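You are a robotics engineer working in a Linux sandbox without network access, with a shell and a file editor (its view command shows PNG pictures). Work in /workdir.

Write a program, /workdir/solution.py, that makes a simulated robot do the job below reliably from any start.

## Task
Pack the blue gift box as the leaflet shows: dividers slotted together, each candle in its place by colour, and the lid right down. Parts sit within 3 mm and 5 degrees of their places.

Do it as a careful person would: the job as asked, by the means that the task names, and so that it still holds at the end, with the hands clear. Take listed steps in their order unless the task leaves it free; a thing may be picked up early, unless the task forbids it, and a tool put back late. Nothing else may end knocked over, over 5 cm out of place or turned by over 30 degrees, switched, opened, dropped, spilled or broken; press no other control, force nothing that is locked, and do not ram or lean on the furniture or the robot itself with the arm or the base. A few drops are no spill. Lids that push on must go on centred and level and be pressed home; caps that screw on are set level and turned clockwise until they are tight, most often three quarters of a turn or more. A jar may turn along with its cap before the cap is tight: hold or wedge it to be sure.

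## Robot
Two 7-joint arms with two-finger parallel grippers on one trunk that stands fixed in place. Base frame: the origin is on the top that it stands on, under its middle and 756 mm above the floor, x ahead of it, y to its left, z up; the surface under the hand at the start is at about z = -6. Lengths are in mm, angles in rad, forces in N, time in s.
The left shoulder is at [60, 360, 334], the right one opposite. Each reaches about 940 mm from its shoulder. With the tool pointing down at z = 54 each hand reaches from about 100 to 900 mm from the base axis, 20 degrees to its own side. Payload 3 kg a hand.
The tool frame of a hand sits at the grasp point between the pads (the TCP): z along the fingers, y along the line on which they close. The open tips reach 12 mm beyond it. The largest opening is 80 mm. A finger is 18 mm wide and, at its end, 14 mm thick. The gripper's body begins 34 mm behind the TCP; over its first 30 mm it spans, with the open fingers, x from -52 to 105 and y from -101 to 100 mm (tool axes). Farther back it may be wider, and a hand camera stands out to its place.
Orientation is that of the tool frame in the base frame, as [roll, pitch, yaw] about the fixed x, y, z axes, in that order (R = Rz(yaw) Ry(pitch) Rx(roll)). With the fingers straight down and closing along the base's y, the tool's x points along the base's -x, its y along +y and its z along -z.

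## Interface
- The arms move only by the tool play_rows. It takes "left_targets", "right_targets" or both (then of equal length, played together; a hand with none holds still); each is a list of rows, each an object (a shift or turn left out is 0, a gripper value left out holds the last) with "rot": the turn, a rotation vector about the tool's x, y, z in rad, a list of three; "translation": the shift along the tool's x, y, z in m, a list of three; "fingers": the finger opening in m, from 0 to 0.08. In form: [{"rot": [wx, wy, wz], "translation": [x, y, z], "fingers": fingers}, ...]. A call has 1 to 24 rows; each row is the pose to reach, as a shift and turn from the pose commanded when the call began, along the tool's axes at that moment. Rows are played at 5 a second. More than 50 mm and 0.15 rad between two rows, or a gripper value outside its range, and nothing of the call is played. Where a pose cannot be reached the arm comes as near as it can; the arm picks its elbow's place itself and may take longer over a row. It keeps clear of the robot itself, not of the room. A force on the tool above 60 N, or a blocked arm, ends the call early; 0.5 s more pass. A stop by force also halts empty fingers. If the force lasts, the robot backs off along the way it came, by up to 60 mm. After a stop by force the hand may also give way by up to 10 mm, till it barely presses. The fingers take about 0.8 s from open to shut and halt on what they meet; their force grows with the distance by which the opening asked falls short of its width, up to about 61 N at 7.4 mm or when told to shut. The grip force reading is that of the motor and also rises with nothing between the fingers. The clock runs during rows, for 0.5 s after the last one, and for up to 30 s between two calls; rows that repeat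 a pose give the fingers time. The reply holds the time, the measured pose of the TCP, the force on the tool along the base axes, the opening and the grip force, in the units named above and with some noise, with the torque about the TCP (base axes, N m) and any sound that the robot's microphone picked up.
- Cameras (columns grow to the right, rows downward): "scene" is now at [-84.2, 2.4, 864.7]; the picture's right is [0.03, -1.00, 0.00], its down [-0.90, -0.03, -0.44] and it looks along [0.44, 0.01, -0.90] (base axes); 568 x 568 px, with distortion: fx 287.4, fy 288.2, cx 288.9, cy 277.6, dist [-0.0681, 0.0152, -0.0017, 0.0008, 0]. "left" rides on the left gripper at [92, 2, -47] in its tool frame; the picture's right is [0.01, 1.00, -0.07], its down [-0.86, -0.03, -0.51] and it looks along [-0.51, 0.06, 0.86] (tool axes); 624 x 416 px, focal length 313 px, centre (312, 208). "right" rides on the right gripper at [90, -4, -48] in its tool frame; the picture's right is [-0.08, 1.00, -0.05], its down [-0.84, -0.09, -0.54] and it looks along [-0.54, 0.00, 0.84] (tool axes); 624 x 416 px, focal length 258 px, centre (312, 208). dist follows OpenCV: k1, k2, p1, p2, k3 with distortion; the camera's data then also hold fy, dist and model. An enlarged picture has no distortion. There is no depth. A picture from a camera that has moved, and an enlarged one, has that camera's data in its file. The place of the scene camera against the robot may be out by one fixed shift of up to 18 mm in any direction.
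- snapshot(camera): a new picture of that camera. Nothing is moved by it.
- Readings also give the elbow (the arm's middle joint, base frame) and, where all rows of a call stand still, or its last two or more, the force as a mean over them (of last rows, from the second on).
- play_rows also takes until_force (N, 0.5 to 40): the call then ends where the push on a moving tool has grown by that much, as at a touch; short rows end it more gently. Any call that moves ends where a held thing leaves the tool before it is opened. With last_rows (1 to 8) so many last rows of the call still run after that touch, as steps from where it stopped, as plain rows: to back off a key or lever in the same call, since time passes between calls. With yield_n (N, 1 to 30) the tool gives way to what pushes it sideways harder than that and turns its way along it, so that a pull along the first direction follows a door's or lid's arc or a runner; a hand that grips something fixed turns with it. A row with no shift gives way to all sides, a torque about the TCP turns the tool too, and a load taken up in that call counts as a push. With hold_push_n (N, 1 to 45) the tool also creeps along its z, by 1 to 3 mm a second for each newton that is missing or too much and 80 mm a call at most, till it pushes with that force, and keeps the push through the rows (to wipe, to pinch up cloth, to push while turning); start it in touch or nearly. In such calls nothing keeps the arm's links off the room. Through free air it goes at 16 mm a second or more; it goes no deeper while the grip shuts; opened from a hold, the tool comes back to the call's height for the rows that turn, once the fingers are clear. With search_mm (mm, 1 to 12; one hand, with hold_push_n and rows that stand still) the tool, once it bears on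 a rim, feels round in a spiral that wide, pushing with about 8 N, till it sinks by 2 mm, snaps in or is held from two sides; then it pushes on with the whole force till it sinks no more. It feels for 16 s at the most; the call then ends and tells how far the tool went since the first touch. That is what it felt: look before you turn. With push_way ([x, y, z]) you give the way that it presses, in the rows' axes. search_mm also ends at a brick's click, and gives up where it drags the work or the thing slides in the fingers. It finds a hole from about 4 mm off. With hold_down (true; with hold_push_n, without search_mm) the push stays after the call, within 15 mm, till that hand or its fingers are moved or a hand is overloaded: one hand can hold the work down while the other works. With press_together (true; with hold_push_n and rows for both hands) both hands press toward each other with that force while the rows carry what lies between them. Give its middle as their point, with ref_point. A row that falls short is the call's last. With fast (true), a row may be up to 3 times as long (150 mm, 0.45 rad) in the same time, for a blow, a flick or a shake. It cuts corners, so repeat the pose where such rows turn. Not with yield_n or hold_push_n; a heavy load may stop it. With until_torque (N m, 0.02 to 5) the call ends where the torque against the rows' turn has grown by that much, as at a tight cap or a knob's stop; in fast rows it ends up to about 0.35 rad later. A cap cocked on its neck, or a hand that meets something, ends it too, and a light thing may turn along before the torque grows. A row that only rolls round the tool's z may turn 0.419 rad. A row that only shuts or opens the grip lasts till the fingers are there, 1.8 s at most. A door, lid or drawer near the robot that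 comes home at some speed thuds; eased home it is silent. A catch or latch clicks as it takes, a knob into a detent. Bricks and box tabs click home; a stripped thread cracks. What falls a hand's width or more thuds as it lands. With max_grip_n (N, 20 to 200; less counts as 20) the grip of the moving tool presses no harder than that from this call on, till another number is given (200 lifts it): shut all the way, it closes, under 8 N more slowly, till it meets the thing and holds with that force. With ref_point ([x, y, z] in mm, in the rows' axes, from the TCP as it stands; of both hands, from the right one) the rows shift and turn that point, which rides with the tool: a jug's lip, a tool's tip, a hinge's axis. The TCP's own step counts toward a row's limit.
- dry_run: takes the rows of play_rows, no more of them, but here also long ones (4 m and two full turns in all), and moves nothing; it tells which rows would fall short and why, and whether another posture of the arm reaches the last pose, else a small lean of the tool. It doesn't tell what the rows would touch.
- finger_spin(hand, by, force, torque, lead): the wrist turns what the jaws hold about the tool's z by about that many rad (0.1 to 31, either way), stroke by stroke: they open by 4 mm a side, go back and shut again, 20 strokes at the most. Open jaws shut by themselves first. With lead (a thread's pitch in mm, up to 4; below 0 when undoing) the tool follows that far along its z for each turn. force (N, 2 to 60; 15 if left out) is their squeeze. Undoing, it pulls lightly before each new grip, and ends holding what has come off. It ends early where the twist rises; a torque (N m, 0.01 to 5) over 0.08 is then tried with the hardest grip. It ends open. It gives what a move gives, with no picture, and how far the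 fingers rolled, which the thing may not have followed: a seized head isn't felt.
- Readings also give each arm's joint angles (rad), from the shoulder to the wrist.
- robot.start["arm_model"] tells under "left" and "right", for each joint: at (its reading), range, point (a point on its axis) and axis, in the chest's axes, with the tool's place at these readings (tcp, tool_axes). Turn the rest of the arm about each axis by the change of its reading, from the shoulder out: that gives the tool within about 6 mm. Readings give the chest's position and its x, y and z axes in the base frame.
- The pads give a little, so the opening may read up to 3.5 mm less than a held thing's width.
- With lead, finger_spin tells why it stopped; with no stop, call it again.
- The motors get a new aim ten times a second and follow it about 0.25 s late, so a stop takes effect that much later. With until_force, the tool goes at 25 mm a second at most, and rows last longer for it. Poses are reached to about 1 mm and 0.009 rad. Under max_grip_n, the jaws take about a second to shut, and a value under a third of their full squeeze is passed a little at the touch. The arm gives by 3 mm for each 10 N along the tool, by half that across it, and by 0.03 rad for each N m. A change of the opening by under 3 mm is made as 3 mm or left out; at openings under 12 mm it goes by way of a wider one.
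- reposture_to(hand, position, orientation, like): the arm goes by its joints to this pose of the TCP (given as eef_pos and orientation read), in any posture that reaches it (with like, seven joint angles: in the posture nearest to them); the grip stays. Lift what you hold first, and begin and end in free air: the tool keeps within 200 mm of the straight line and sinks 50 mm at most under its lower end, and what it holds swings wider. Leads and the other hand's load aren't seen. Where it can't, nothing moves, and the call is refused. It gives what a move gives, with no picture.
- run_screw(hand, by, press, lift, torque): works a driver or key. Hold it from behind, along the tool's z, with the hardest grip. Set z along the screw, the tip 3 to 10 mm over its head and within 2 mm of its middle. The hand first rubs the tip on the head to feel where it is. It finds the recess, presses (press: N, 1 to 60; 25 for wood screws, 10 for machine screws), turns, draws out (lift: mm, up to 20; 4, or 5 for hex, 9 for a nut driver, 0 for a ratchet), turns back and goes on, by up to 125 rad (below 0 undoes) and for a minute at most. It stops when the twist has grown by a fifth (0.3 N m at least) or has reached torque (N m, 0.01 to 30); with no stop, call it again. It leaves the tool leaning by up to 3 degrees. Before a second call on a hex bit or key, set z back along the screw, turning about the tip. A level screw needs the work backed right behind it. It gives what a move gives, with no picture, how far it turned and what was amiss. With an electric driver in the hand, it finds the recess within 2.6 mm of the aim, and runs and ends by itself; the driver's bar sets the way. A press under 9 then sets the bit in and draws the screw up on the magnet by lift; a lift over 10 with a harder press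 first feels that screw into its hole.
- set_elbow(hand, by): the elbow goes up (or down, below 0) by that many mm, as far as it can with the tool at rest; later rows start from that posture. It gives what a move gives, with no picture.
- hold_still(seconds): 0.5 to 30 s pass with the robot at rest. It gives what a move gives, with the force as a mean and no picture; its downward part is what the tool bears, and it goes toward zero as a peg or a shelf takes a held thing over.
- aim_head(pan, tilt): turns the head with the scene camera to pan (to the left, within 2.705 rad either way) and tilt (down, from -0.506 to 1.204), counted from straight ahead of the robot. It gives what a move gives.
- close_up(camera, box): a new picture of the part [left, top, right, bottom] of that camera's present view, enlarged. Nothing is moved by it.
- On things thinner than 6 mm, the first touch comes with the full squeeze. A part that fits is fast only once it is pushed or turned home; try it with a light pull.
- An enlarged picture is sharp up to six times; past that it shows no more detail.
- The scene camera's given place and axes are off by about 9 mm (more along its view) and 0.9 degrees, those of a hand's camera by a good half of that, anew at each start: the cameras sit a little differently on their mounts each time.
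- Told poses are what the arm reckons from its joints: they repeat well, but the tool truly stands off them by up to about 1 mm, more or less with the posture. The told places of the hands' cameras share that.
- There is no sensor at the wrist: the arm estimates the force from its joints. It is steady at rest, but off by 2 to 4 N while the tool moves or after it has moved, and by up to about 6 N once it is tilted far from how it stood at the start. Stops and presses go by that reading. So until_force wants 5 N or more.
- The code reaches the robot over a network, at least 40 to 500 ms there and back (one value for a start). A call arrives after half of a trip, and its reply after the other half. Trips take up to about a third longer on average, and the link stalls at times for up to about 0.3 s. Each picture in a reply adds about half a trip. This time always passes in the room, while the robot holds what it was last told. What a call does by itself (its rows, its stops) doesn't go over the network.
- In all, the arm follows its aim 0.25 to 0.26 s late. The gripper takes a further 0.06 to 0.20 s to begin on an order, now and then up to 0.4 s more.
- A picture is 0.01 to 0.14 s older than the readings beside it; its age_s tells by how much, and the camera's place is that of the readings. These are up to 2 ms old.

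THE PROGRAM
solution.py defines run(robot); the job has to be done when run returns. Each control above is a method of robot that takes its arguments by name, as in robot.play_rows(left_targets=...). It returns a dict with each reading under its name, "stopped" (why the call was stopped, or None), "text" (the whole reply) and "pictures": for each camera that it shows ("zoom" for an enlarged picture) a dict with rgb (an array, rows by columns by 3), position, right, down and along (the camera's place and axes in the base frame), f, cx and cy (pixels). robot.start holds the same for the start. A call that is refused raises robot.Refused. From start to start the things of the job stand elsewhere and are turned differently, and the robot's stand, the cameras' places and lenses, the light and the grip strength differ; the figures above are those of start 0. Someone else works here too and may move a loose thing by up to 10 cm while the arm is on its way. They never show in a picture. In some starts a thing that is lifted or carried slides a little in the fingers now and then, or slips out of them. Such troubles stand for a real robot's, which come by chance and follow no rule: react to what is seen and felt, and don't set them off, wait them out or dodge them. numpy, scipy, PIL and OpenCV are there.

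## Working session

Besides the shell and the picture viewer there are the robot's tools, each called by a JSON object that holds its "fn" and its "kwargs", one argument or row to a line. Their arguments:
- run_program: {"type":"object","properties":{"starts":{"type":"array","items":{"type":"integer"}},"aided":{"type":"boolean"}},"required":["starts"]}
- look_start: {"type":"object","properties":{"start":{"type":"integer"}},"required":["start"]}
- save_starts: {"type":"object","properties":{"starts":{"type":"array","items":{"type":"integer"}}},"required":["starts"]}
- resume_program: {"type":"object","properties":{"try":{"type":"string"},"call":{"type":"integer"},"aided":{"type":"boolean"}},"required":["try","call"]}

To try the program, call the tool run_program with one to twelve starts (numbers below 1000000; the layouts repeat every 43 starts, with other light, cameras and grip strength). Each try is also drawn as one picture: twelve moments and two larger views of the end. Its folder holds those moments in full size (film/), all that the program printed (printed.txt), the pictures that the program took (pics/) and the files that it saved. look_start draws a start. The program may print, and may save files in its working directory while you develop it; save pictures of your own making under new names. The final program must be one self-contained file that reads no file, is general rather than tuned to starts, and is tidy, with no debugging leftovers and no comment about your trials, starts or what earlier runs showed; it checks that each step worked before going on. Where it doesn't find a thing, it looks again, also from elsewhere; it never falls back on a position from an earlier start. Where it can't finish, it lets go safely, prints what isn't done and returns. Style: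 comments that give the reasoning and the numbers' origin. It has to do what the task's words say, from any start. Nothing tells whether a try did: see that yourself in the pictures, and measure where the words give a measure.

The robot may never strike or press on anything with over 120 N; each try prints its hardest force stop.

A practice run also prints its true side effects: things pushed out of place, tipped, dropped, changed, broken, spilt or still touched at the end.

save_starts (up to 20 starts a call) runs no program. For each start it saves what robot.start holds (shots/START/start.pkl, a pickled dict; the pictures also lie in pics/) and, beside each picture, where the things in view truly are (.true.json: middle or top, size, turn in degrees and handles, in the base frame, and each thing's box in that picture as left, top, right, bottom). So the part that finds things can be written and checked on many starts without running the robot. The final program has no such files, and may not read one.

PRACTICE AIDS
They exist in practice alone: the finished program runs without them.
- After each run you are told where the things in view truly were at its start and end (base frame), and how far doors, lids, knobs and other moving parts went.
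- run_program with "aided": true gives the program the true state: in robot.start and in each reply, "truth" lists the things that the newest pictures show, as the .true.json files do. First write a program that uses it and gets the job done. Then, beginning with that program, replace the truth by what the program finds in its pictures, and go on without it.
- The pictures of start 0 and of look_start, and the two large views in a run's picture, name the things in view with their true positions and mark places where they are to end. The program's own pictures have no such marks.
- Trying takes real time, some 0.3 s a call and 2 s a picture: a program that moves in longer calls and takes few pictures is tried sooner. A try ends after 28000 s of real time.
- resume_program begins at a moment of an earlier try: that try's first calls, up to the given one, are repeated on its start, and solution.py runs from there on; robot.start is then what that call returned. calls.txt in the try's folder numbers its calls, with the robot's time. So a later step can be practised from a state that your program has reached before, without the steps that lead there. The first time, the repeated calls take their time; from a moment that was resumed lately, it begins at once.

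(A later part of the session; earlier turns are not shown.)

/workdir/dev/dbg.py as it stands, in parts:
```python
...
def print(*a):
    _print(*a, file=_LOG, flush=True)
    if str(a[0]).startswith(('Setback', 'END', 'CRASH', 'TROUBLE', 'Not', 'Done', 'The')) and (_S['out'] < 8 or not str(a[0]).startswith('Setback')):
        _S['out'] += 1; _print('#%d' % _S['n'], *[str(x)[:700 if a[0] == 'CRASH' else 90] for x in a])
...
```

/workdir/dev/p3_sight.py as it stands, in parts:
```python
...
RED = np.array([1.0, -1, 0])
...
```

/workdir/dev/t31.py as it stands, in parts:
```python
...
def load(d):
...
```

```bash
cd /workdir; cat dev/p4_parts.py
```

```text
# ------------------------------------------------------------------- parts
# The sizes are those of a set whose box is 148.5 mm long, measured from pictures. A set may be
# some percent larger or smaller; its scale is measured on the box. Each part's frame has its
# origin under its middle, x along its length and z up.

BOARD = 10.8                           # thickness of the two boards on the bench
FLOOR, LEDGE, RIM = 2.3, 20.8, 34.1    # heights in the box; the lid comes down on the ledge
PITCH = 46.8                           # from one cell of the box to the next
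CARD = 30.9                            # height of a divider, which is 2 mm thick
WAX_RADIUS, WAX = 19.5, 48.3           # a candle's radius and its height without the wick
LID_TOP = 43.4


class Shape:
    """What a kind of thing looks like. It is sought with its foot `level` mm over the bench,
    tipped over by one of the `tips` and turned by any angle between the two `turns`. Its `marks`
    are thin lines that tell its top from its foot."""

    def __init__(self, name, solids, bounds, edges, patches, count=1, level=0, tips=(0,), turns=(0, np.pi), marks=()):
        self.name, self.solids, self.rows, self.patches = name, solids, np.vstack(edges), patches
        self.count, self.level, self.tips, self.turns, self.marks = count, level, tips, turns, marks
        self.low, self.high = np.array(bounds, float)
        self.hull = block(*bounds)
        self.corners = np.array(list(itertools.product(*zip(*bounds))), float)
        self.radius = np.linalg.norm(self.high - self.low) / 2

    def edges(self, eye):
        return self.rows

    def tipped(self, angle):
        """Its pose when tipped over sideways, with its lowest point and its middle at the origin."""
        corners = carry(turn(X * angle), self.corners * Thing.set_scale)
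        return shift(*-corners.mean(0)[:2], -corners[:, 2].min()) @ turn(X * angle)

    def upended(self):
        """The move that swaps its top and its foot."""
        return shift(0, 0, self.high[2] * Thing.set_scale) @ turn(X * np.pi)


class Thing:
    """A shape at a pose. `trust` is the support that it had when last seen, nought if it is lost.
    A thing in the rack, in the box or in a hand has that as its `holder`."""
    set_scale = 1.0

    def __init__(self, shape, frame=np.eye(4)):
        self.shape, self.frame = shape, frame
        self.trust, self.holder = 0.0, None
        self.lodged = False  # whether its height was measured, so that it need not rest on the ground

    @property
    def scale(self):
        return 1.0 if self.shape is LEAFLET else self.set_scale

    @property
    def scaled(self):
        return self.frame * ([self.scale] * 3 + [1])

    @property
    def middle(self):
        return self.corners.mean(0)

    @property
    def corners(self):
        return carry(self.scaled, self.shape.corners)

    @property
    def solids(self):
        return moved(self.frame, [planes * [1, 1, 1, self.scale] for planes in self.shape.solids])

    @property
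    def spheres(self):
        """Spheres over it, in its own frame."""
        low, high = self.shape.low * self.scale, self.shape.high * self.scale
        radius = max(8, min(high - low) / 2)
        rows = [np.linspace(min(a + radius, (a + b) / 2), max(b - radius, (a + b) / 2), int(np.ceil((b - a) / radius / 1.5)))
                for a, b in zip(low, high)]
        return spheres(*rows, radius * 1.15)

    @property
    def foot(self):
        return carry(self.scaled, self.shape.rows[:, :3] if isinstance(self.shape, Candle) else self.shape.corners)[:, 2].min()

    @property
    def upright(self):
        return self.frame[2, 2] > 0.8

    @property
    def hull(self):
        return self.shape.hull * [1, 1, 1, self.scale] @ inv(self.frame)

    def is_over(self, base, border=0):
        """Whether its middle is within another thing's outline, widened by a border."""
        return bool(base.trust) and (abs(carry(inv(base.frame), self.middle)) < base.shape.high * base.scale + border)[:2].all()

    def edge_on(self, eye):
        """Whether it is a divider whose face hardly shows from there."""
        return self.shape in DIVIDERS and abs(self.frame[:3, 1] @ unit(eye - self.middle)) < 0.3

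    def edges(self, eye):
        """Its edges in its own frame. A loose divider may lie on wood, so any step counts there."""
        rows = self.shape.edges(carry(np.linalg.inv(self.scaled), eye))
        return rows * ([1] * 9 + [0] * 3 + [1]) if self.shape in DIVIDERS and not self.holder else rows


def make_box():
    """A blue tray with a cream liner that stands out of it as a lip, bevelled at its top."""
    x, y, lip_x, lip_y, bevel, top_x, top_y, in_x, in_y = 74.25, 50.87, 71.4, 48.05, 32.3, 71.0, 47.6, 69.1, 45.7
    walls = [block([in_x, -y, 0], [x, y, LEDGE]), block([in_x, -top_y, 0], [top_x + 0.1, top_y, RIM]),
             block([-x, in_y, 0], [x, y, LEDGE]), block([-top_x, in_y, 0], [top_x, top_y + 0.1, RIM]),
             block([64.5, -4.5, 0], [in_x, 4.5, RIM])]  # the pair of ribs that guides the long divider
    return Shape("box", [block([-x, -y, 0], [x, y, FLOOR])] + walls + moved(turn(Z * np.pi), walls),
                 ([-x, -y, 0], [x, y, RIM]),
                 [loop(x, y, 0, 1, 1, BLUE, True), loop(x, y, LEDGE, 1, -1, BLUE, True),
                  mirrored(edge([x, y, 0], [x, y, LEDGE], [-1, -1, 0], BLUE, True)),
                  loop(lip_x, lip_y, LEDGE, 1, 1, LIGHT), loop(lip_x, lip_y, bevel, 1, 1, LIGHT),
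                  loop(top_x, top_y, RIM, 1, 0, LIGHT), loop(in_x, in_y, RIM, -1, 0, LIGHT),
                  loop(in_x, in_y, FLOOR, 1, 0, LIGHT)], {})


def make_lid():
    """Blue, with a crossed yellow ribbon 16 mm wide and a bow along its length."""
    x, y, top, ribbon = 74.25, 50.8, LID_TOP, 8
    return Shape("lid", [block([-x, -y, 0], [x, y, top]), block([-44, -9, top], [44, 9, top + 20])],
                 ([-x, -y, 0], [x, y, top]),
                 [loop(x, y, 0, 1, 1, BLUE, True), loop(x, y, top, 1, -1, BLUE, True),
                  mirrored(edge([x, y, 0], [x, y, top], [-1, -1, 0], BLUE, True),
                           edge([46, ribbon, top], [x, ribbon, top], -Y, YELLOW),
                           edge([ribbon, 11, top], [ribbon, y, top], -X, YELLOW),
                           edge([x, ribbon, 0], [x, ribbon, top], -Y, YELLOW),
                           edge([ribbon, y, 0], [ribbon, y, top], -X, YELLOW))],
                 {"blue": list(itertools.product([-45, 45], [-32, 32], [top]))}, level=BOARD)


def make_divider(name, count, half, slot):
    """A card with cut corners. The long one has two slots from above, `slot` mm from its middle;
    the short one has one from below. Each slot goes half way."""
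    brown = YELLOW / 2 + RED / 2
    low, high = (CARD / 2, CARD - 3) if slot else (3, CARD / 2)
    stretches = {CARD: [(0, slot - 4), (slot + 4, half - 3)] if slot else [(0, half - 3)],
                 0: [(0 if slot else 4, half - 3)]}
    edges = [edge([half, 1, 3], [half, 1, CARD - 3], [-1, -1, 0], brown, True, 2)]
    edges += [edge([a, 1, z], [b, 1, z], [0, -1, -1 if z else 1], brown, True)
              for z, spans in stretches.items() for a, b in spans]
    edges += [edge([x, 0, z], [x, 0.2, z], [-1, 0, np.sign(CARD / 2 - z)], brown, True, 0.1)  # corners, seen edge-on
              for x, z in ((half, 3), (half - 3, 0), (half, CARD - 3), (half - 3, CARD))]
    edges += [edge([slot + side * 1.3, 1, low], [slot + side * 1.3, 1, high], [side, -1, 0], brown, True)
              for side in ((-1, 1) if slot else (1,))]
    return Shape(name, [block([-half, -1, 0], [half, 1, CARD])], ([-half, -1, 0], [half, 1, CARD]),
                 [mirrored(*edges)], {"brown": list(itertools.product([-35, -12, 12, 35], [0], [20]))},
                 count, BOARD, (0, np.pi / 2),
                 marks=[np.linspace([x, y, low + 2], [x, y, high - 2], 5) for x in {slot, -slot} for y in (1, -1)])


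def make_rack():
    """The block in whose three grooves the dividers stand, on the near half of a dark board."""
    bounds = [-82, -58, 0], [82, 58, 11.3]
    return Shape("rack", [block(*bounds), block([-128, -177, -BOARD], [128, 100, 0])], bounds,
                 [loop(82, 58, 11.3, 1, 0, LIGHT + RED)],
                 {"brown": list(itertools.product([-65, 65], [-45, -20, 20], [11.3]))}, level=BOARD)


def make_board():
    """The pale wooden board that the lid lies on. Its sides may each be a tenth longer or shorter."""
    return Shape("board", [], ([-136, -133, 0], [136, 133, BOARD]), [loop(136, 133, BOARD, 1, 0, RED / 2, spacing=8)], {})


class Candle(Shape):
    def __init__(self, colour, tone):
        self.tone = tone
        angles = np.arange(36) * np.pi / 18
        out = np.c_[np.cos(angles), np.sin(angles), 0 * angles]
        rings = [np.c_[out * WAX_RADIUS + Z * z, np.cross(Z, out), -out, np.zeros((36, 4))] for z in (0.8, WAX)]
        super().__init__(f"{colour} candle", [drum(WAX_RADIUS - 0.35, 0.8, WAX), drum(1, WAX, WAX + 6)],
                         ([-WAX_RADIUS, -WAX_RADIUS, 0], [WAX_RADIUS, WAX_RADIUS, WAX]), rings,
                         {colour: [(0, y, z) for y in (-7, 7) for z in (10, 27, 44)]},
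                         2, BOARD / 2, (0, np.pi / 2), marks=[np.outer(WAX + np.arange(2.5, 6.6), Z)])
        self.hull = drum(WAX_RADIUS, 0, WAX)

    def edges(self, eye):
        """Its two rims, and the two lines along which the eye's sight grazes its side."""
        bearing, half = np.arctan2(eye[1], eye[0]), np.arccos(WAX_RADIUS / max(np.hypot(*eye[:2]), WAX_RADIUS))
        sides = [WAX_RADIUS * np.array([np.cos(a), np.sin(a), 0]) for a in (bearing - half, bearing + half)]
        rings = self.rows.copy()
        side_shows = ((eye - rings[:, :3]) * rings[:, 6:9]).sum(1) < 0
        end_shows = (eye[2] - rings[:, 2]) * (rings[:, 2] - WAX / 2) > 0
        rings[side_shows != end_shows, 9:12] = self.tone
        rings[:, 8] = np.sign(WAX / 2 - rings[:, 2])
        return np.vstack([rings] + [edge(side + 2 * Z, side + (WAX - 2) * Z, -side, self.tone) for side in sides])


# The leaflet is an A3 sheet on an easel. SHEET takes its own frame (x to the right from its
# middle, y up from its lower edge) into that of the easel, whose base is 193 mm deep.
SHEET = shift(0, -100, 11) @ turn(X * np.radians(58.7))


def make_leaflet():
    easel = np.r_[block([-210, -100, 0], [210, 96, 264]), moved(SHEET, [np.array([[0, 0, 1, 0]])])[0]]
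    shape = Shape("leaflet", [easel], ([-210, -100, 0], [210, 96, 266]),
                  [carry_edges(SHEET @ shift(0, 148.5, 0), loop(210, 148.5, 0, 1, 0, LIGHT, spacing=10)),
                   carry_edges(SHEET @ shift(124, 63, 0), loop(68, 46.5, 0, 1, 0, -LIGHT, spacing=10))],
                  {"blue": carry(SHEET, [[85, 40, 0], [160, 40, 0], [85, 92, 0], [160, 92, 0], [-70, 55, 0], [-10, 42, 0]]),
                   "white": carry(SHEET, [[100, 282, 0], [180, 282, 0], [-165, 232, 0]])},
                  turns=(-np.pi / 2 - 0.8, -np.pi / 2 + 0.8))  # it faces the robot
    shape.hull = easel
    return shape


BOX, LID, RACK, LID_BOARD, LEAFLET = make_box(), make_lid(), make_rack(), make_board(), make_leaflet()
DIVIDERS = LONG, SHORT = make_divider("long divider", 1, 68.35, PITCH / 2), make_divider("short divider", 2, 45.0, 0)
CANDLES = {"purple": Candle("purple", PURPLE), "yellow": Candle("yellow", YELLOW), "cream": Candle("cream", ANY)}
GROOVES = np.array([[0, y, 2.6] for y in (43.3, 0, -43.3)])  # the middles of their floors, in the rack's frame
```

```bash
cd /workdir; cat > dev/t33.py <<'E'
import pickle,glob,numpy as np,collections
BLUE = np.array([-0.5, -0.5, 1]);RED = np.array([1.0, -1, 0])
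for f in sorted(glob.glob('/tmp/col_*.pkl')):
    d=collections.defaultdict(list)
    for cam,l,rgb,r,h in pickle.load(open(f,'rb')):
        if h: continue
        d[cam,l].append(rgb.reshape(-1,3))
    print(f)
    for cam in ('scene','left','right'):
        s=''
        for (c,l),v in sorted(d.items()):
            if c!=cam: continue
            v=np.log(np.vstack(v)+25); s+=' %s(%.2f,%.2f)'%(l.replace('candle','c')[:12],np.median(v@RED),np.median(v@BLUE))
        print('  ',cam,s)
E
python3 dev/t33.py
```

```text
/tmp/col_034_start11.pkl
   scene  bench(-0.15,-0.13) cream c:crea(-0.00,-0.16) floor(-0.01,-0.15) leaflet:blue(-0.09,0.12) leaflet:whit(-0.00,-0.07) lid:blue(-0.15,0.24) purple c:pur(0.18,0.17) rack:brown(0.23,-0.49) yellow c:yel(0.11,-0.91)
   left  bench(-0.10,-0.18) cream c:crea(0.04,-0.26) floor(0.05,-0.22) lid:blue(-0.12,0.20) purple c:pur(0.23,0.09) rack:brown(0.25,-0.49) yellow c:yel(0.19,-0.90)
   right  bench(-0.14,-0.13) cream c:crea(0.00,-0.20) floor(0.01,-0.16) lid:blue(-0.12,0.21) rack:brown(0.23,-0.48) yellow c:yel(0.18,-0.91)
/tmp/col_034_start2.pkl
   scene  bench(-0.03,-0.07) cream c:crea(0.11,-0.14) floor(0.11,-0.13) leaflet:blue(-0.02,0.15) leaflet:whit(0.10,-0.09) lid:blue(-0.05,0.25) purple c:pur(0.29,0.18) rack:brown(0.36,-0.47) yellow c:yel(0.16,-0.72)
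   left  bench(-0.05,-0.06) cream c:crea(0.09,-0.18) floor(0.10,-0.14) lid:blue(-0.07,0.25) purple c:pur(0.27,0.15) rack:brown(0.32,-0.42) yellow c:yel(0.21,-0.86)
   right  bench(-0.05,-0.05) cream c:crea(0.09,-0.17) floor(0.09,-0.13) lid:blue(-0.06,0.25) rack:brown(0.32,-0.44)
/tmp/col_034_start20.pkl
   scene  bench(-0.13,-0.07) cream c:crea(0.00,-0.15) floor(0.01,-0.14) leaflet:blue(-0.08,0.17) leaflet:whit(-0.01,-0.09) lid:blue(-0.15,0.28) purple c:pur(0.22,0.21) rack:brown(0.30,-0.47) yellow c:yel(0.10,-0.91)
   left  bench(-0.12,-0.09) cream c:crea(0.03,-0.21) floor(0.04,-0.19) lid:blue(-0.15,0.29) purple c:pur(0.25,0.20) rack:brown(0.30,-0.47) yellow c:yel(0.19,-1.09)
   right  bench(-0.12,-0.09) floor(0.04,-0.18) lid:blue(-0.11,0.24) purple c:pur(0.21,0.09) yellow c:yel(0.16,-1.01)
/tmp/col_034_start25.pkl
   scene  bench(-0.18,-0.06) cream c:crea(-0.02,-0.10) floor(-0.00,-0.09) leaflet:blue(-0.10,0.19) leaflet:whit(-0.02,-0.06) lid:blue(-0.16,0.27) purple c:pur(0.23,0.23) rack:brown(0.29,-0.43) yellow c:yel(0.07,-0.80)
   left  bench(-0.18,-0.06) cream c:crea(-0.00,-0.17) floor(-0.00,-0.11) purple c:pur(0.20,0.19) rack:brown(0.25,-0.39)
   right  bench(-0.18,-0.04) cream c:crea(0.02,-0.29) floor(0.00,-0.09) lid:blue(-0.14,0.25) purple c:pur(0.22,0.21) rack:brown(0.27,-0.43) yellow c:yel(0.17,-0.98)
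/tmp/col_034_start26.pkl
   scene  bench(-0.13,-0.03) cream c:crea(0.04,-0.08) floor(0.03,-0.05) leaflet:blue(-0.08,0.25) leaflet:whit(0.02,-0.01) lid:blue(-0.14,0.39) purple c:pur(0.26,0.32) rack:brown(0.34,-0.49) yellow c:yel(0.13,-0.93)
   left  bench(-0.12,-0.04) cream c:crea(0.09,-0.23) floor(0.05,-0.09) purple c:pur(0.28,0.30) rack:brown(0.34,-0.50) yellow c:yel(0.20,-1.12)
   right  bench(-0.14,-0.00) cream c:crea(0.06,-0.18) floor(0.03,-0.05) lid:blue(-0.09,0.31) yellow c:yel(0.15,-0.98)
/tmp/col_034_start29.pkl
   scene  bench(-0.06,-0.06) cream c:crea(0.08,-0.14) floor(0.10,-0.15) leaflet:blue(-0.02,0.17) leaflet:whit(0.07,-0.09) lid:blue(-0.10,0.30) purple c:pur(0.29,0.23) rack:brown(0.39,-0.62) yellow c:yel(0.20,-0.84)
   left  bench(-0.05,-0.09) cream c:crea(0.10,-0.22) floor(0.11,-0.19) purple c:pur(0.27,0.15) rack:brown(0.39,-0.61) yellow c:yel(0.25,-0.94)
   right  bench(-0.08,-0.04) cream c:crea(0.06,-0.11) floor(0.07,-0.14) lid:blue(-0.11,0.29) purple c:pur(0.25,0.21) yellow c:yel(0.23,-1.01)
/tmp/col_034_start3.pkl
   scene  bench(-0.16,-0.08) cream c:crea(-0.04,-0.14) floor(-0.03,-0.12) leaflet:blue(-0.11,0.14) leaflet:whit(-0.04,-0.08) lid:blue(-0.17,0.25) purple c:pur(0.17,0.20) rack:brown(0.26,-0.51) yellow c:yel(0.05,-0.80)
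   left  bench(-0.16,-0.08) cream c:crea(-0.03,-0.18) floor(-0.03,-0.14) purple c:pur(0.16,0.18) rack:brown(0.22,-0.46) yellow c:yel(0.10,-0.82)
   right  bench(-0.14,-0.09) floor(-0.02,-0.15) lid:blue(-0.13,0.18) rack:brown(0.25,-0.48) yellow c:yel(0.11,-0.85)
/tmp/col_034_start7.pkl
   scene  bench(-0.11,0.03) cream c:crea(0.04,-0.06) floor(0.05,-0.05) leaflet:blue(-0.07,0.22) leaflet:whit(0.04,-0.01) lid:blue(-0.12,0.35) purple c:pur(0.25,0.26) rack:brown(0.32,-0.53) yellow c:yel(0.12,-0.80)
   left  bench(-0.08,-0.01) cream c:crea(0.08,-0.15) floor(0.09,-0.12) lid:blue(-0.10,0.32) purple c:pur(0.26,0.22) rack:brown(0.33,-0.53) yellow c:yel(0.22,-0.98)
   right  bench(-0.11,0.01) cream c:crea(0.06,-0.15) floor(0.05,-0.10) lid:blue(-0.10,0.30) rack:brown(0.31,-0.53)
/tmp/col_037_start43.pkl
   scene  bench(-0.05,-0.01) cream c:crea(0.07,-0.09) floor(0.07,-0.06) leaflet:blue(-0.02,0.19) leaflet:whit(0.06,-0.02) lid:blue(-0.07,0.29) purple c:pur(0.27,0.23) rack:brown(0.30,-0.41) yellow c:yel(0.14,-0.84)
   left  bench(-0.07,-0.00) cream c:crea(0.05,-0.12) floor(0.05,-0.08) purple c:pur(0.20,0.21) rack:brown(0.26,-0.36) yellow c:yel(0.16,-0.86)
   right  bench(-0.08,-0.00) cream c:crea(0.04,-0.11) floor(0.04,-0.07) lid:blue(-0.10,0.28) purple c:pur(0.20,0.20) rack:brown(0.27,-0.40) yellow c:yel(0.15,-0.79)
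/tmp/col_037_start44.pkl
   scene  bench(-0.11,-0.04) cream c:crea(0.02,-0.10) floor(0.03,-0.07) leaflet:blue(-0.09,0.23) leaflet:whit(0.01,-0.03) lid:blue(-0.15,0.36) purple c:pur(0.22,0.32) rack:brown(0.25,-0.48) yellow c:yel(0.17,-1.00)
   left  bench(-0.08,-0.02) cream c:crea(0.05,-0.12) floor(0.05,-0.08) purple c:pur(0.24,0.22) rack:brown(0.25,-0.43) yellow c:yel(0.22,-0.99)
   right  bench(-0.10,-0.03) floor(0.03,-0.08) lid:blue(-0.12,0.31) rack:brown(0.23,-0.42) yellow c:yel(0.26,-1.03)
/tmp/col_037_start45.pkl
   scene  bench(-0.09,-0.04) cream c:crea(0.05,-0.16) floor(0.05,-0.14) leaflet:blue(-0.05,0.16) leaflet:whit(0.05,-0.09) lid:blue(-0.10,0.32) purple c:pur(0.26,0.20) rack:brown(0.34,-0.56) yellow c:yel(0.13,-0.87)
   left  bench(-0.08,-0.04) cream c:crea(0.07,-0.20) floor(0.07,-0.17) lid:blue(-0.08,0.29) purple c:pur(0.29,0.18) rack:brown(0.33,-0.54) yellow c:yel(0.19,-1.01)
   right  bench(-0.07,-0.06) cream c:crea(0.10,-0.25) floor(0.08,-0.19) lid:blue(-0.06,0.25) rack:brown(0.35,-0.58)
/tmp/col_039_start59.pkl
   scene  bench(-0.17,0.01) cream c:crea(-0.02,-0.01) floor(-0.02,-0.03) leaflet:blue(-0.11,0.26) leaflet:whit(-0.03,0.02) lid:blue(-0.16,0.38) purple c:pur(0.21,0.36) rack:brown(0.29,-0.42) yellow c:yel(0.13,-0.97)
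   left  bench(-0.12,-0.05) cream c:crea(0.04,-0.13) floor(0.04,-0.10) long divider(0.26,-0.47) purple c:pur(0.26,0.29) rack:brown(0.33,-0.44) short divide(0.22,-0.39) yellow c:yel(0.23,-1.06)
   right  bench(-0.28,0.12) floor(-0.14,0.08) lid:blue(-0.26,0.46)
```

```bash
cd /workdir; sed -n 1,380p dev/p6_job.py
```

```text
# ------------------------------------------------------------------- grips

CARRY = 95   # a carried part's foot over the bench: 20 mm over the lid's bow, the highest part
REGRIP = 6   # the cost of a grip that has to be changed before the part can be packed

Grip = collections.namedtuple("Grip", "drawback tool width force", defaults=[40])  # `tool` is in the part's frame
Reach = collections.namedtuple("Reach", "cost arm frame grip opening posture")  # of a part at `frame`


@functools.cache
def likenesses(shape):
    """The turns after which a part is the same."""
    count = 24 if isinstance(shape, Candle) else 2
    return np.array([turn(Z * 2 * np.pi * k / count) for k in range(count)])


def packing_grips(shape):
    """The grips from above that a part can be packed with, upright or tilted along the fingers'
    faces. A candle stands 17 mm out of the box, so the tips' lower corner may reach 13.5 mm down."""
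    scale = Thing.set_scale
    if shape is LID:
        places, height, width = [0], LID_TOP * scale + 14, 18 * scale   # by the knot: it is too wide for the jaws
    elif shape is LONG:
        places, height, width = [0, -42, 42, -52, 52], CARD * scale - 3, 2
    elif shape is SHORT:
        places, height, width = [-15, 15, -27, 27], CARD * scale - 3, 2   # beside the long one that it crosses
    else:
        places, height, width = [0], WAX * scale - 1.5, 2 * WAX_RADIUS * scale
    return [Grip(4 * abs(tilt) + abs(x) / 25,
                 shift(x * scale, 0, height + 12 * np.cos(tilt) + 9 * abs(np.sin(tilt)) - 12) @ DOWN @ turn(Y * tilt), width)
            for tilt in np.linspace(-1, 1, 11) for x in places]


@functools.cache
def other_grips(shape):
    """Grips for a part that lies, stands on its head or stands awkwardly. A candle is taken
    across and firmly, less deep where it lies low, or by its two ends; a divider by an end, or
    where it lies flat by its two edges, as gently as the jaws can."""
    scale, tops = Thing.set_scale, packing_grips(shape)
    if shape is LID:
        return tops
    grips = tops + [grip._replace(tool=shape.upended() @ grip.tool) for grip in tops]
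    for side in (1, -1):
        def at(x, z, tilt):
            return shift(side * x, 0, z * scale) @ DOWN @ turn(Y * side * tilt)

        if shape in DIVIDERS:
            end = shape.high[0] * scale - 12
            grips += [Grip(2 * tilt, at(end + 6, CARD - 6, tilt), 2) for tilt in (1.0, 1.15, 1.3)]
            grips += [Grip(abs(x) / 30, shift(x, 0, CARD / 2 * scale) @ turn(X * side * np.pi / 2) @ shift(0, 0, -16), CARD * scale, 20)
                      for x in np.linspace(-end, end, 6)]
            continue
        grips.append(Grip(5, at(15, WAX / 2, np.pi / 2), WAX * scale))
        for short, z, notch in itertools.product((3, 7, 10), range(0, 50, 7), range(-18, 19)):
            tool = at(short, z, np.pi / 2 + notch / 16)
            axis = carry(inv(tool), np.outer(np.arange(WAX * scale), Z))
            touch = np.flatnonzero((abs(axis[:, 0]) < 9) & (abs(axis[:, 2] - 2) < 8))  # where the pads lie on it
            if len(touch) >= 6:
                # Held far from its middle it swivels by its own weight. Every third notch of
                # tilt will mostly do; those between are for tight corners.
                drawback = short / 8 + 20 / len(touch) + abs(touch.mean() - 21) / 7 - 1 + 4 * bool(notch % 3)
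                grips.append(Grip(drawback, tool, 2 * WAX_RADIUS * scale, 60))
    # The gripper's body, 34 mm behind the TCP, has to stay off the part.
    return [grip for grip in grips if carry(inv(grip.tool), shape.rows[:, :3] * scale)[:, 2].min() > -31]


class Planner:
    """Chooses hand, grip and postures for a part. Costs are as in Chain.strain: under 2 is easy."""

    def __init__(self, bench, part, seats):
        self.bench, self.part, self.seats = bench, part, seats
        self.others, self.all = bench.solids(part), bench.solids()

    def reach(self, arm, frames, grip, opening, way, room, limit):
        """The easiest way to have a grip, or its like, on the part at one of the frames, with the
        hand `room` mm clear of other things; `way(tool, mm)` leads away from there. None if all
        cost more than the limit."""
        frames = np.reshape([frame @ likenesses(self.part.shape) for frame in frames], (-1, 4, 4))
        frames = frames[(frames @ grip.tool)[:, 2, 2] < -0.2]
        rooms = np.full(len(frames), np.inf)
        for by in (0, 12, 30, HOVER):
            if len(frames):
                rooms = np.minimum(rooms, arm.hand_room(way(frames @ grip.tool, by), self.others, opening))
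                frames, rooms = frames[rooms > room], rooms[rooms > room]
        best = None
        for frame, room in zip(frames, rooms):
            tool = frame @ grip.tool
            cost = 3 * np.exp(-room / 3) + 2 * arm.failures_near(tool)
            if cost + 0.3 < limit:
                strain, posture = arm.plan([way(tool, HOVER), tool], self.all)
                if cost + strain < limit:
                    limit = cost + strain
                    best = Reach(limit, arm, frame, grip, opening, posture)
        return best

    def take(self, arm, grip, limit):
        return (self.reach(arm, [self.part.frame], grip, grip.width + 16, backed, 1, limit)
                or self.reach(arm, [self.part.frame], grip, grip.width + 10, backed, 1, limit))

    def put(self, arm, grip, frames, room, limit=20):
        return self.reach(arm, frames, grip, max(13, grip.width + 6), raised, room, limit)

    @remembered
    def packing_costs(self, arm):
        """(cost, grip) for the grips with which an arm can pack the part with ease."""
        puts = (self.put(arm, grip, self.seats, 2, 6) for grip in packing_grips(self.part.shape))
        return [(put.cost + put.grip.drawback, put.grip) for put in puts if put]

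    def receptions(self, giver, held):
        """(cost, likeness, grip), cheapest first: the packing grips that the other hand has room
        for while the part is held."""
        sames, options = likenesses(self.part.shape), []
        hand = carry_spheres(held.tool, hand_spheres(held.width + 16, giver.mount))
        for cost, grip in self.packing_costs(giver.other):
            other = hand_spheres(grip.width + 16, giver.other.mount)
            rooms = np.min([sphere_gap(*swept(backed(sames @ grip.tool, by), other), hand) - more
                            for by, more in ((0, 0), (20, 0), (HOVER, ELBOW_ROOM))], axis=0)
            options += [(cost + 8 * np.exp(-room / 8), same, grip) for room, same in zip(rooms, sames) if room > 3]
        return sorted(options, key=lambda option: option[0])

    def fetch(self):
        """(take, put): how a hand can take the part, and with that grip put it in a seat.
        Either is None where there is no such way."""
        shape, best, limit = self.part.shape, (None, None), 40
        options = ([(grip.drawback, grip, True) for grip in packing_grips(shape)]
                   + [(grip.drawback + REGRIP, grip, False) for grip in other_grips(shape)])
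        options.sort(key=lambda option: option[0])
        for (cost, grip, packs), arm in itertools.product(options, self.bench.rig.arms.values()):
            # A hand that reaches far across drives the other arm from its own ground.
            cost += (min(0, arm.side * self.part.middle[1]) / 140) ** 2
            take = cost + 1.5 < limit and self.take(arm, grip, limit - cost - 1)
            if not take:
                continue
            cost += take.cost
            if packs:
                put = self.put(arm, grip, self.seats, 2, limit - cost)
                cost += put.cost if put else np.inf
            else:
                put = None
                cost += min([option[0] / 2 for option in self.receptions(arm, grip)] + [REGRIP])
            if cost < limit:
                best, limit = (take, put), cost
        return best

    def exchange(self, giver):
        """(give, take): how the other hand can take the part over in the air, with a grip that it
        can be packed with. None if there is no way."""
        taker, held, best, limit = giver.other, Grip(0, giver.grip, giver.width), None, 25
        for outlay, same, grip in self.receptions(giver, held)[:10]:
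            for frame in self.meetings(giver, held.tool, same @ grip.tool):
                tool = frame @ same @ grip.tool
                cost = outlay + 3 * taker.failures_near(tool) + tool[2, 3] / 100  # low is better, should it fall
                cost += 3 * Thing(self.part.shape, frame).edge_on(self.bench.first_view.eye)
                if cost + 2 > limit or min(giver.hand_room(frame @ held.tool, self.all, 80), taker.hand_room(tool, self.all, 80)) < 20:
                    continue
                strain, posture = giver.plan([frame @ held.tool, backed(frame @ held.tool, HOVER)], self.all)
                if cost + strain + 1 < limit:
                    _, centres, radii = giver.chain.links(posture)
                    more, other_posture = taker.plan([backed(tool, HOVER), tool], self.all, np.c_[centres[0], radii + ELBOW_ROOM - 20])
                    if cost + strain + more < limit:
                        limit = cost + strain + more
                        best = (Reach(strain, giver, frame, held, held.width + 16, posture),
                                Reach(more, taker, frame @ same, grip, grip.width + 16, other_posture))
        return best

    def meetings(self, giver, first, second):
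        """Frames for the part midway between the arms, such that the two tools on it (poses in
        its own frame) come from above, each from its own side."""
        across = unit(giver.side * (second - first)[:3, 2])
        ahead = unit(np.cross((first + second)[:3, 2] + 0.01 * first[:3, 0], across))
        between = pose(np.c_[ahead, across, np.cross(ahead, across)], (first + second)[:3, 3] / 2)
        return [shift(x, 0, self.bench.height + z) @ turn(Y * pitch) @ turn(X * roll) @ inv(between)
                for x, z in ((360, 170), (420, 280)) for pitch in (0, -0.6) for roll in (0, -0.4, 0.4)]

    def rest(self, arm):
        """How the held part can be stood up in a clearing, or failing that laid down there."""
        shape, places = self.part.shape, self.bench.clearings(self.part)
        for tip in (0, np.pi / 2, -np.pi / 2, np.pi):
            yaws = [0] if isinstance(shape, Candle) and not tip else np.arange(0, np.pi, 0.4)
            frames = [flat(*place, yaw) @ shape.tipped(tip) for place in places for yaw in yaws]
            if put := self.put(arm, Grip(0, arm.grip, arm.width), frames, -3):
                return put
        raise Trouble(f"the {shape.name} can't be put down as it is held")


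# ----------------------------------------------------------------- the job

TRIES = 12  # rounds without progress after which the job is given up


class Step:
    """One part's seat, as a pose in the box's frame, and the leaflet's picture that shows it.
    It is `checked` once its part was seen to sit there."""

    def __init__(self, picture, shape, x, y, z, yaw=0.0):
        self.picture, self.shape, self.part, self.checked = picture, shape, None, False
        self.seat = flat(*np.multiply([x * PITCH, y * PITCH, z], Thing.set_scale), yaw)


class Packer:
    def __init__(self, robot):
        self.rig = Rig(robot)
        self.bench = Bench(self.rig)
        self.arms = list(self.rig.arms.values())
        self.calibrated, self.steps = [], []
        self.fetches, self.insertions = collections.Counter(), collections.Counter()  # for each part
        self.missing = set()  # things that were looked for in vain

    # Going about

    def go(self, arm, tool, posture):
        """Goes to a pose; if the other arm is in the way, that one makes room."""
        try:
            arm.travel(tool, posture, self.bench.solids())
        except Blocked:
            self.park(arm.other, arm.body(posture))
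            arm.travel(tool, posture, self.bench.solids())

    def go_to_any(self, arm, tools, keep_off=NO_SPHERES):
        """Goes to the first of the poses that can be held with ease. Returns whether it did.
        With no way to five such poses, the arm is taken to be hemmed in."""
        solids, beside = self.bench.solids(), np.r_[arm.other.body(), keep_off]
        plans = ((tool, *arm.plan([tool], solids, beside + [0, 0, 0, ELBOW_ROOM - 20]))
                 for tool in tools if arm.hand_room(tool, solids, 80) > 15 and not arm.failures_near(tool))
        easy = ((tool, posture) for tool, cost, posture in plans if cost < 6 and apart(arm.body(posture), beside) > ELBOW_ROOM)
        for tool, posture in itertools.islice(easy, 5):
            with arm.trying(tool), contextlib.suppress(Blocked):
                arm.travel(tool, posture, solids)
                if not arm.part and arm.gap < 75:
                    arm.fingers(80)  # out of its own camera's sight
                return True
        return False

    def park(self, arm, keep_off=NO_SPHERES):
        """High on its own side: out of the head's sight, with its own camera looking round its foot.
        If the other arm hems it in, that one goes first."""
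        places = list(itertools.product((330, 480, 620), (320, 450), range(520, 200, -50)))
        for mover in (arm, arm.other, arm):
            tools = [flat(x, mover.side * y, z, -mover.side * 2.2) @ DOWN for z, x, y in places]
            if self.go_to_any(mover, tools, keep_off if mover is arm else NO_SPHERES) and mover is arm:
                return
        raise Blocked(f"the {arm.name} arm can't get out of the way")

    def park_both(self):
        for arm in sorted(self.arms, key=lambda arm: -arm.side * arm.tool[1, 3]):
            with contextlib.suppress(Blocked):
                self.park(arm)

    def withdraw(self, arm):
        """The hands may start close to the wall and the leaflet: up and straight back comes first."""
        arm.line(raised(arm.aim, max(0, 330 - arm.aim[2, 3])), 40)
        arm.line(shift(min(0, 400 - arm.aim[0, 3]), 0, 0) @ arm.aim, 40)

    def send_camera(self, point, poses):
        """Sends an empty hand to the first of `poses(arm)` that it can get to: the hand nearer to a
        point if it can. Returns its camera's name, or None."""
        arms = sorted((arm for arm in self.arms if not arm.part), key=lambda arm: -arm.side * point[1])
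        for arm in arms:
            if arm.side * arm.other.tool[1, 3] > min(0, arm.side * point[1]) - 250:
                with contextlib.suppress(Blocked):
                    self.park(arm.other)
            if self.go_to_any(arm, poses(arm)):
                return arm.name
        return None

    # Finding things

    def overview(self, point):
        """Looks over the bench round a point with a hand's camera."""
        point = np.r_[point[:2], self.bench.height]
        camera = self.send_camera(point, lambda arm: [arm.looking(point, -arm.side * yaw, 380) for yaw in (2.2, 1.6, 0.8, 0)])
        if camera:
            self.bench.review(self.bench.look(camera), around(point, 200))

    def look_round(self, thing, border):
        """Close views of a thing from up to three sides, from where least of it is hidden."""
        bench, middle, views = self.bench, thing.middle, []
        spots, hiders = carry(thing.scaled, thing.shape.rows[::3, :3]), bench.hiders(thing)
        columns = np.vstack([arm.column for arm in self.arms])
        stands = (210, 0), (210, 0.3), (290, 0), (240, -0.35), (330, -0.45), (260, 0.9)  # distance and tilt

        def poses(arm):
            options = []
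            for yaw, (distance, tilt) in itertools.product(np.arange(0, 6.2, 0.35), stands):
                tool = arm.looking(middle, yaw + self.fetches[thing], distance, tilt)
                eye = (tool @ arm.mount)[:3, 3]
                new = min([0.8] + [np.linalg.norm(unit(eye - middle) - unit(view.eye - middle)) for view in views])
                if new > 0.3:
                    hidden = cuts(hiders, spots, eye - spots) | screened(columns, spots, eye)
                    options.append((hidden.mean() + thing.edge_on(eye) / 2 - new + distance / 400 + abs(tilt) / 3, tool))
            return [tool for _, tool in sorted(options, key=lambda option: option[0])]

        while len(views) < 3 and (camera := self.send_camera(middle, poses)):
            views.append(bench.look(camera, margin(thing.corners, border)))
        if not views:
            raise Trouble(f"no camera gets near the {thing.shape.name}")
        return views

    def examine(self, part):
        """Measures how a part lies and which way round; after three tries the likelier way has to
        do. Returns whether it is there."""
        views = self.look_round(part, 45)
        self.bench.locate(views, part)
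        if part.trust and part.shape.marks and not find_top(views, part, self.bench.hiders(part)) and self.fetches[part] < 4:
            raise Trouble(f"it doesn't show which way round the {part.shape.name} is")
        return bool(part.trust)

    def check_groove(self, part):
        """A divider that slips as it is lifted falls straight back into its groove."""
        bench = self.bench
        guess = Thing(part.shape, bench.rack.frame @ bench.grooves[part])
        trust = fit(self.look_round(guess, 30), guess, bench.hiders(), 4, 0.05, 1) or 0
        if trust >= LIKELY:
            part.frame, part.holder, part.trust = guess.frame, bench.rack, trust

    def search(self, found):
        """Looks from one place after another, until `found()`."""
        bench = self.bench
        self.park_both()
        for arm in self.arms:
            if bench.leaflet.trust < SURE:
                (_, y0), (x1, y1) = bench.half(arm.side)
                zone = [[x1 - 250, y0], [x1, y1]]
                bench.seek(bench.look("scene", margin([[x1 - 100, y, 130] for y in (y0, y1)], 170)), zone, [LEAFLET])
        for arm in self.arms:
            bench.survey(arm.side)
        for arm in self.arms:
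            if not found():
                bench.review(bench.look(arm.name), bench.half(arm.side))
        bench.find_cloth()
        for x, y in ((200, 330), (330, 60), (480, 380), (130, 100), (300, 520)):
            for arm in self.arms:
                if not found():
                    self.overview(np.array([x, arm.side * y]))

    def find(self, thing):
        """Looks for a lost thing round its last place, then everywhere. A part that leans, or has
        fallen into the box or onto the rack, shows only weakly from afar, so the likeliest places
        get a close look."""
        bench, last = self.bench, raised(thing.frame, self.bench.ground(thing) - thing.foot)
        bench.hints, seen_before = [], thing.middle[0] > 50

        def look_closely(frame):
            if not thing.trust and thing.shape not in (BOX, RACK):
                thing.frame = frame
                self.examine(thing)

        if seen_before:
            if thing.shape not in DIVIDERS:
                self.overview(thing.middle)
            elif thing.is_over(bench.rack):
                self.check_groove(thing)
            look_closely(last)
        if not thing.trust:
            self.search(lambda: thing.trust)
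        hints = sorted((hint for hint in bench.hints if hint.shape is thing.shape),
                       key=lambda hint: seen_before * np.linalg.norm(hint.middle - last[:3, 3]) / 800 - hint.trust)
        hints = [hint for i, hint in enumerate(hints) if not any(overlap(hint, better) for better in hints[:i])]
        for frame in [hint.frame for hint in hints[:3]] + [raised(bench.box.frame, LEDGE), raised(bench.rack.frame, RACK.high[2])]:
            look_closely(frame)
        if not thing.trust:
            thing.frame = last
            self.missing.add(thing)
            raise Trouble(f"the {thing.shape.name} wasn't found")

    # Getting ready

    def calibrate(self, arm):
        """The box is looked at from three sides, from above, from afar and aslant: the turns show
        where the camera sits on the hand, the distances show the box's true size."""
        bench, seen = self.bench, 0
        changes = sorted(itertools.product((0, -0.3, 0.3, -0.6, 0.6), (0, 60, 120, 200)),
                         key=lambda change: abs(change[0]) + change[1] / 150)
        for yaw, distance, tilt in ((2.4, 200, 0), (0.8, 200, 0), (-0.8, 200, 0), (0.8, 220, 0.45),
                                    (0.8, 340, 0), (1.6, 340, -0.4)):
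            if self.go_to_any(arm, [arm.looking(bench.box.middle, -arm.side * (yaw + more), distance + farther, tilt)
                                    for more, farther in changes]):
                seen += bench.sight_box(arm.name)
```

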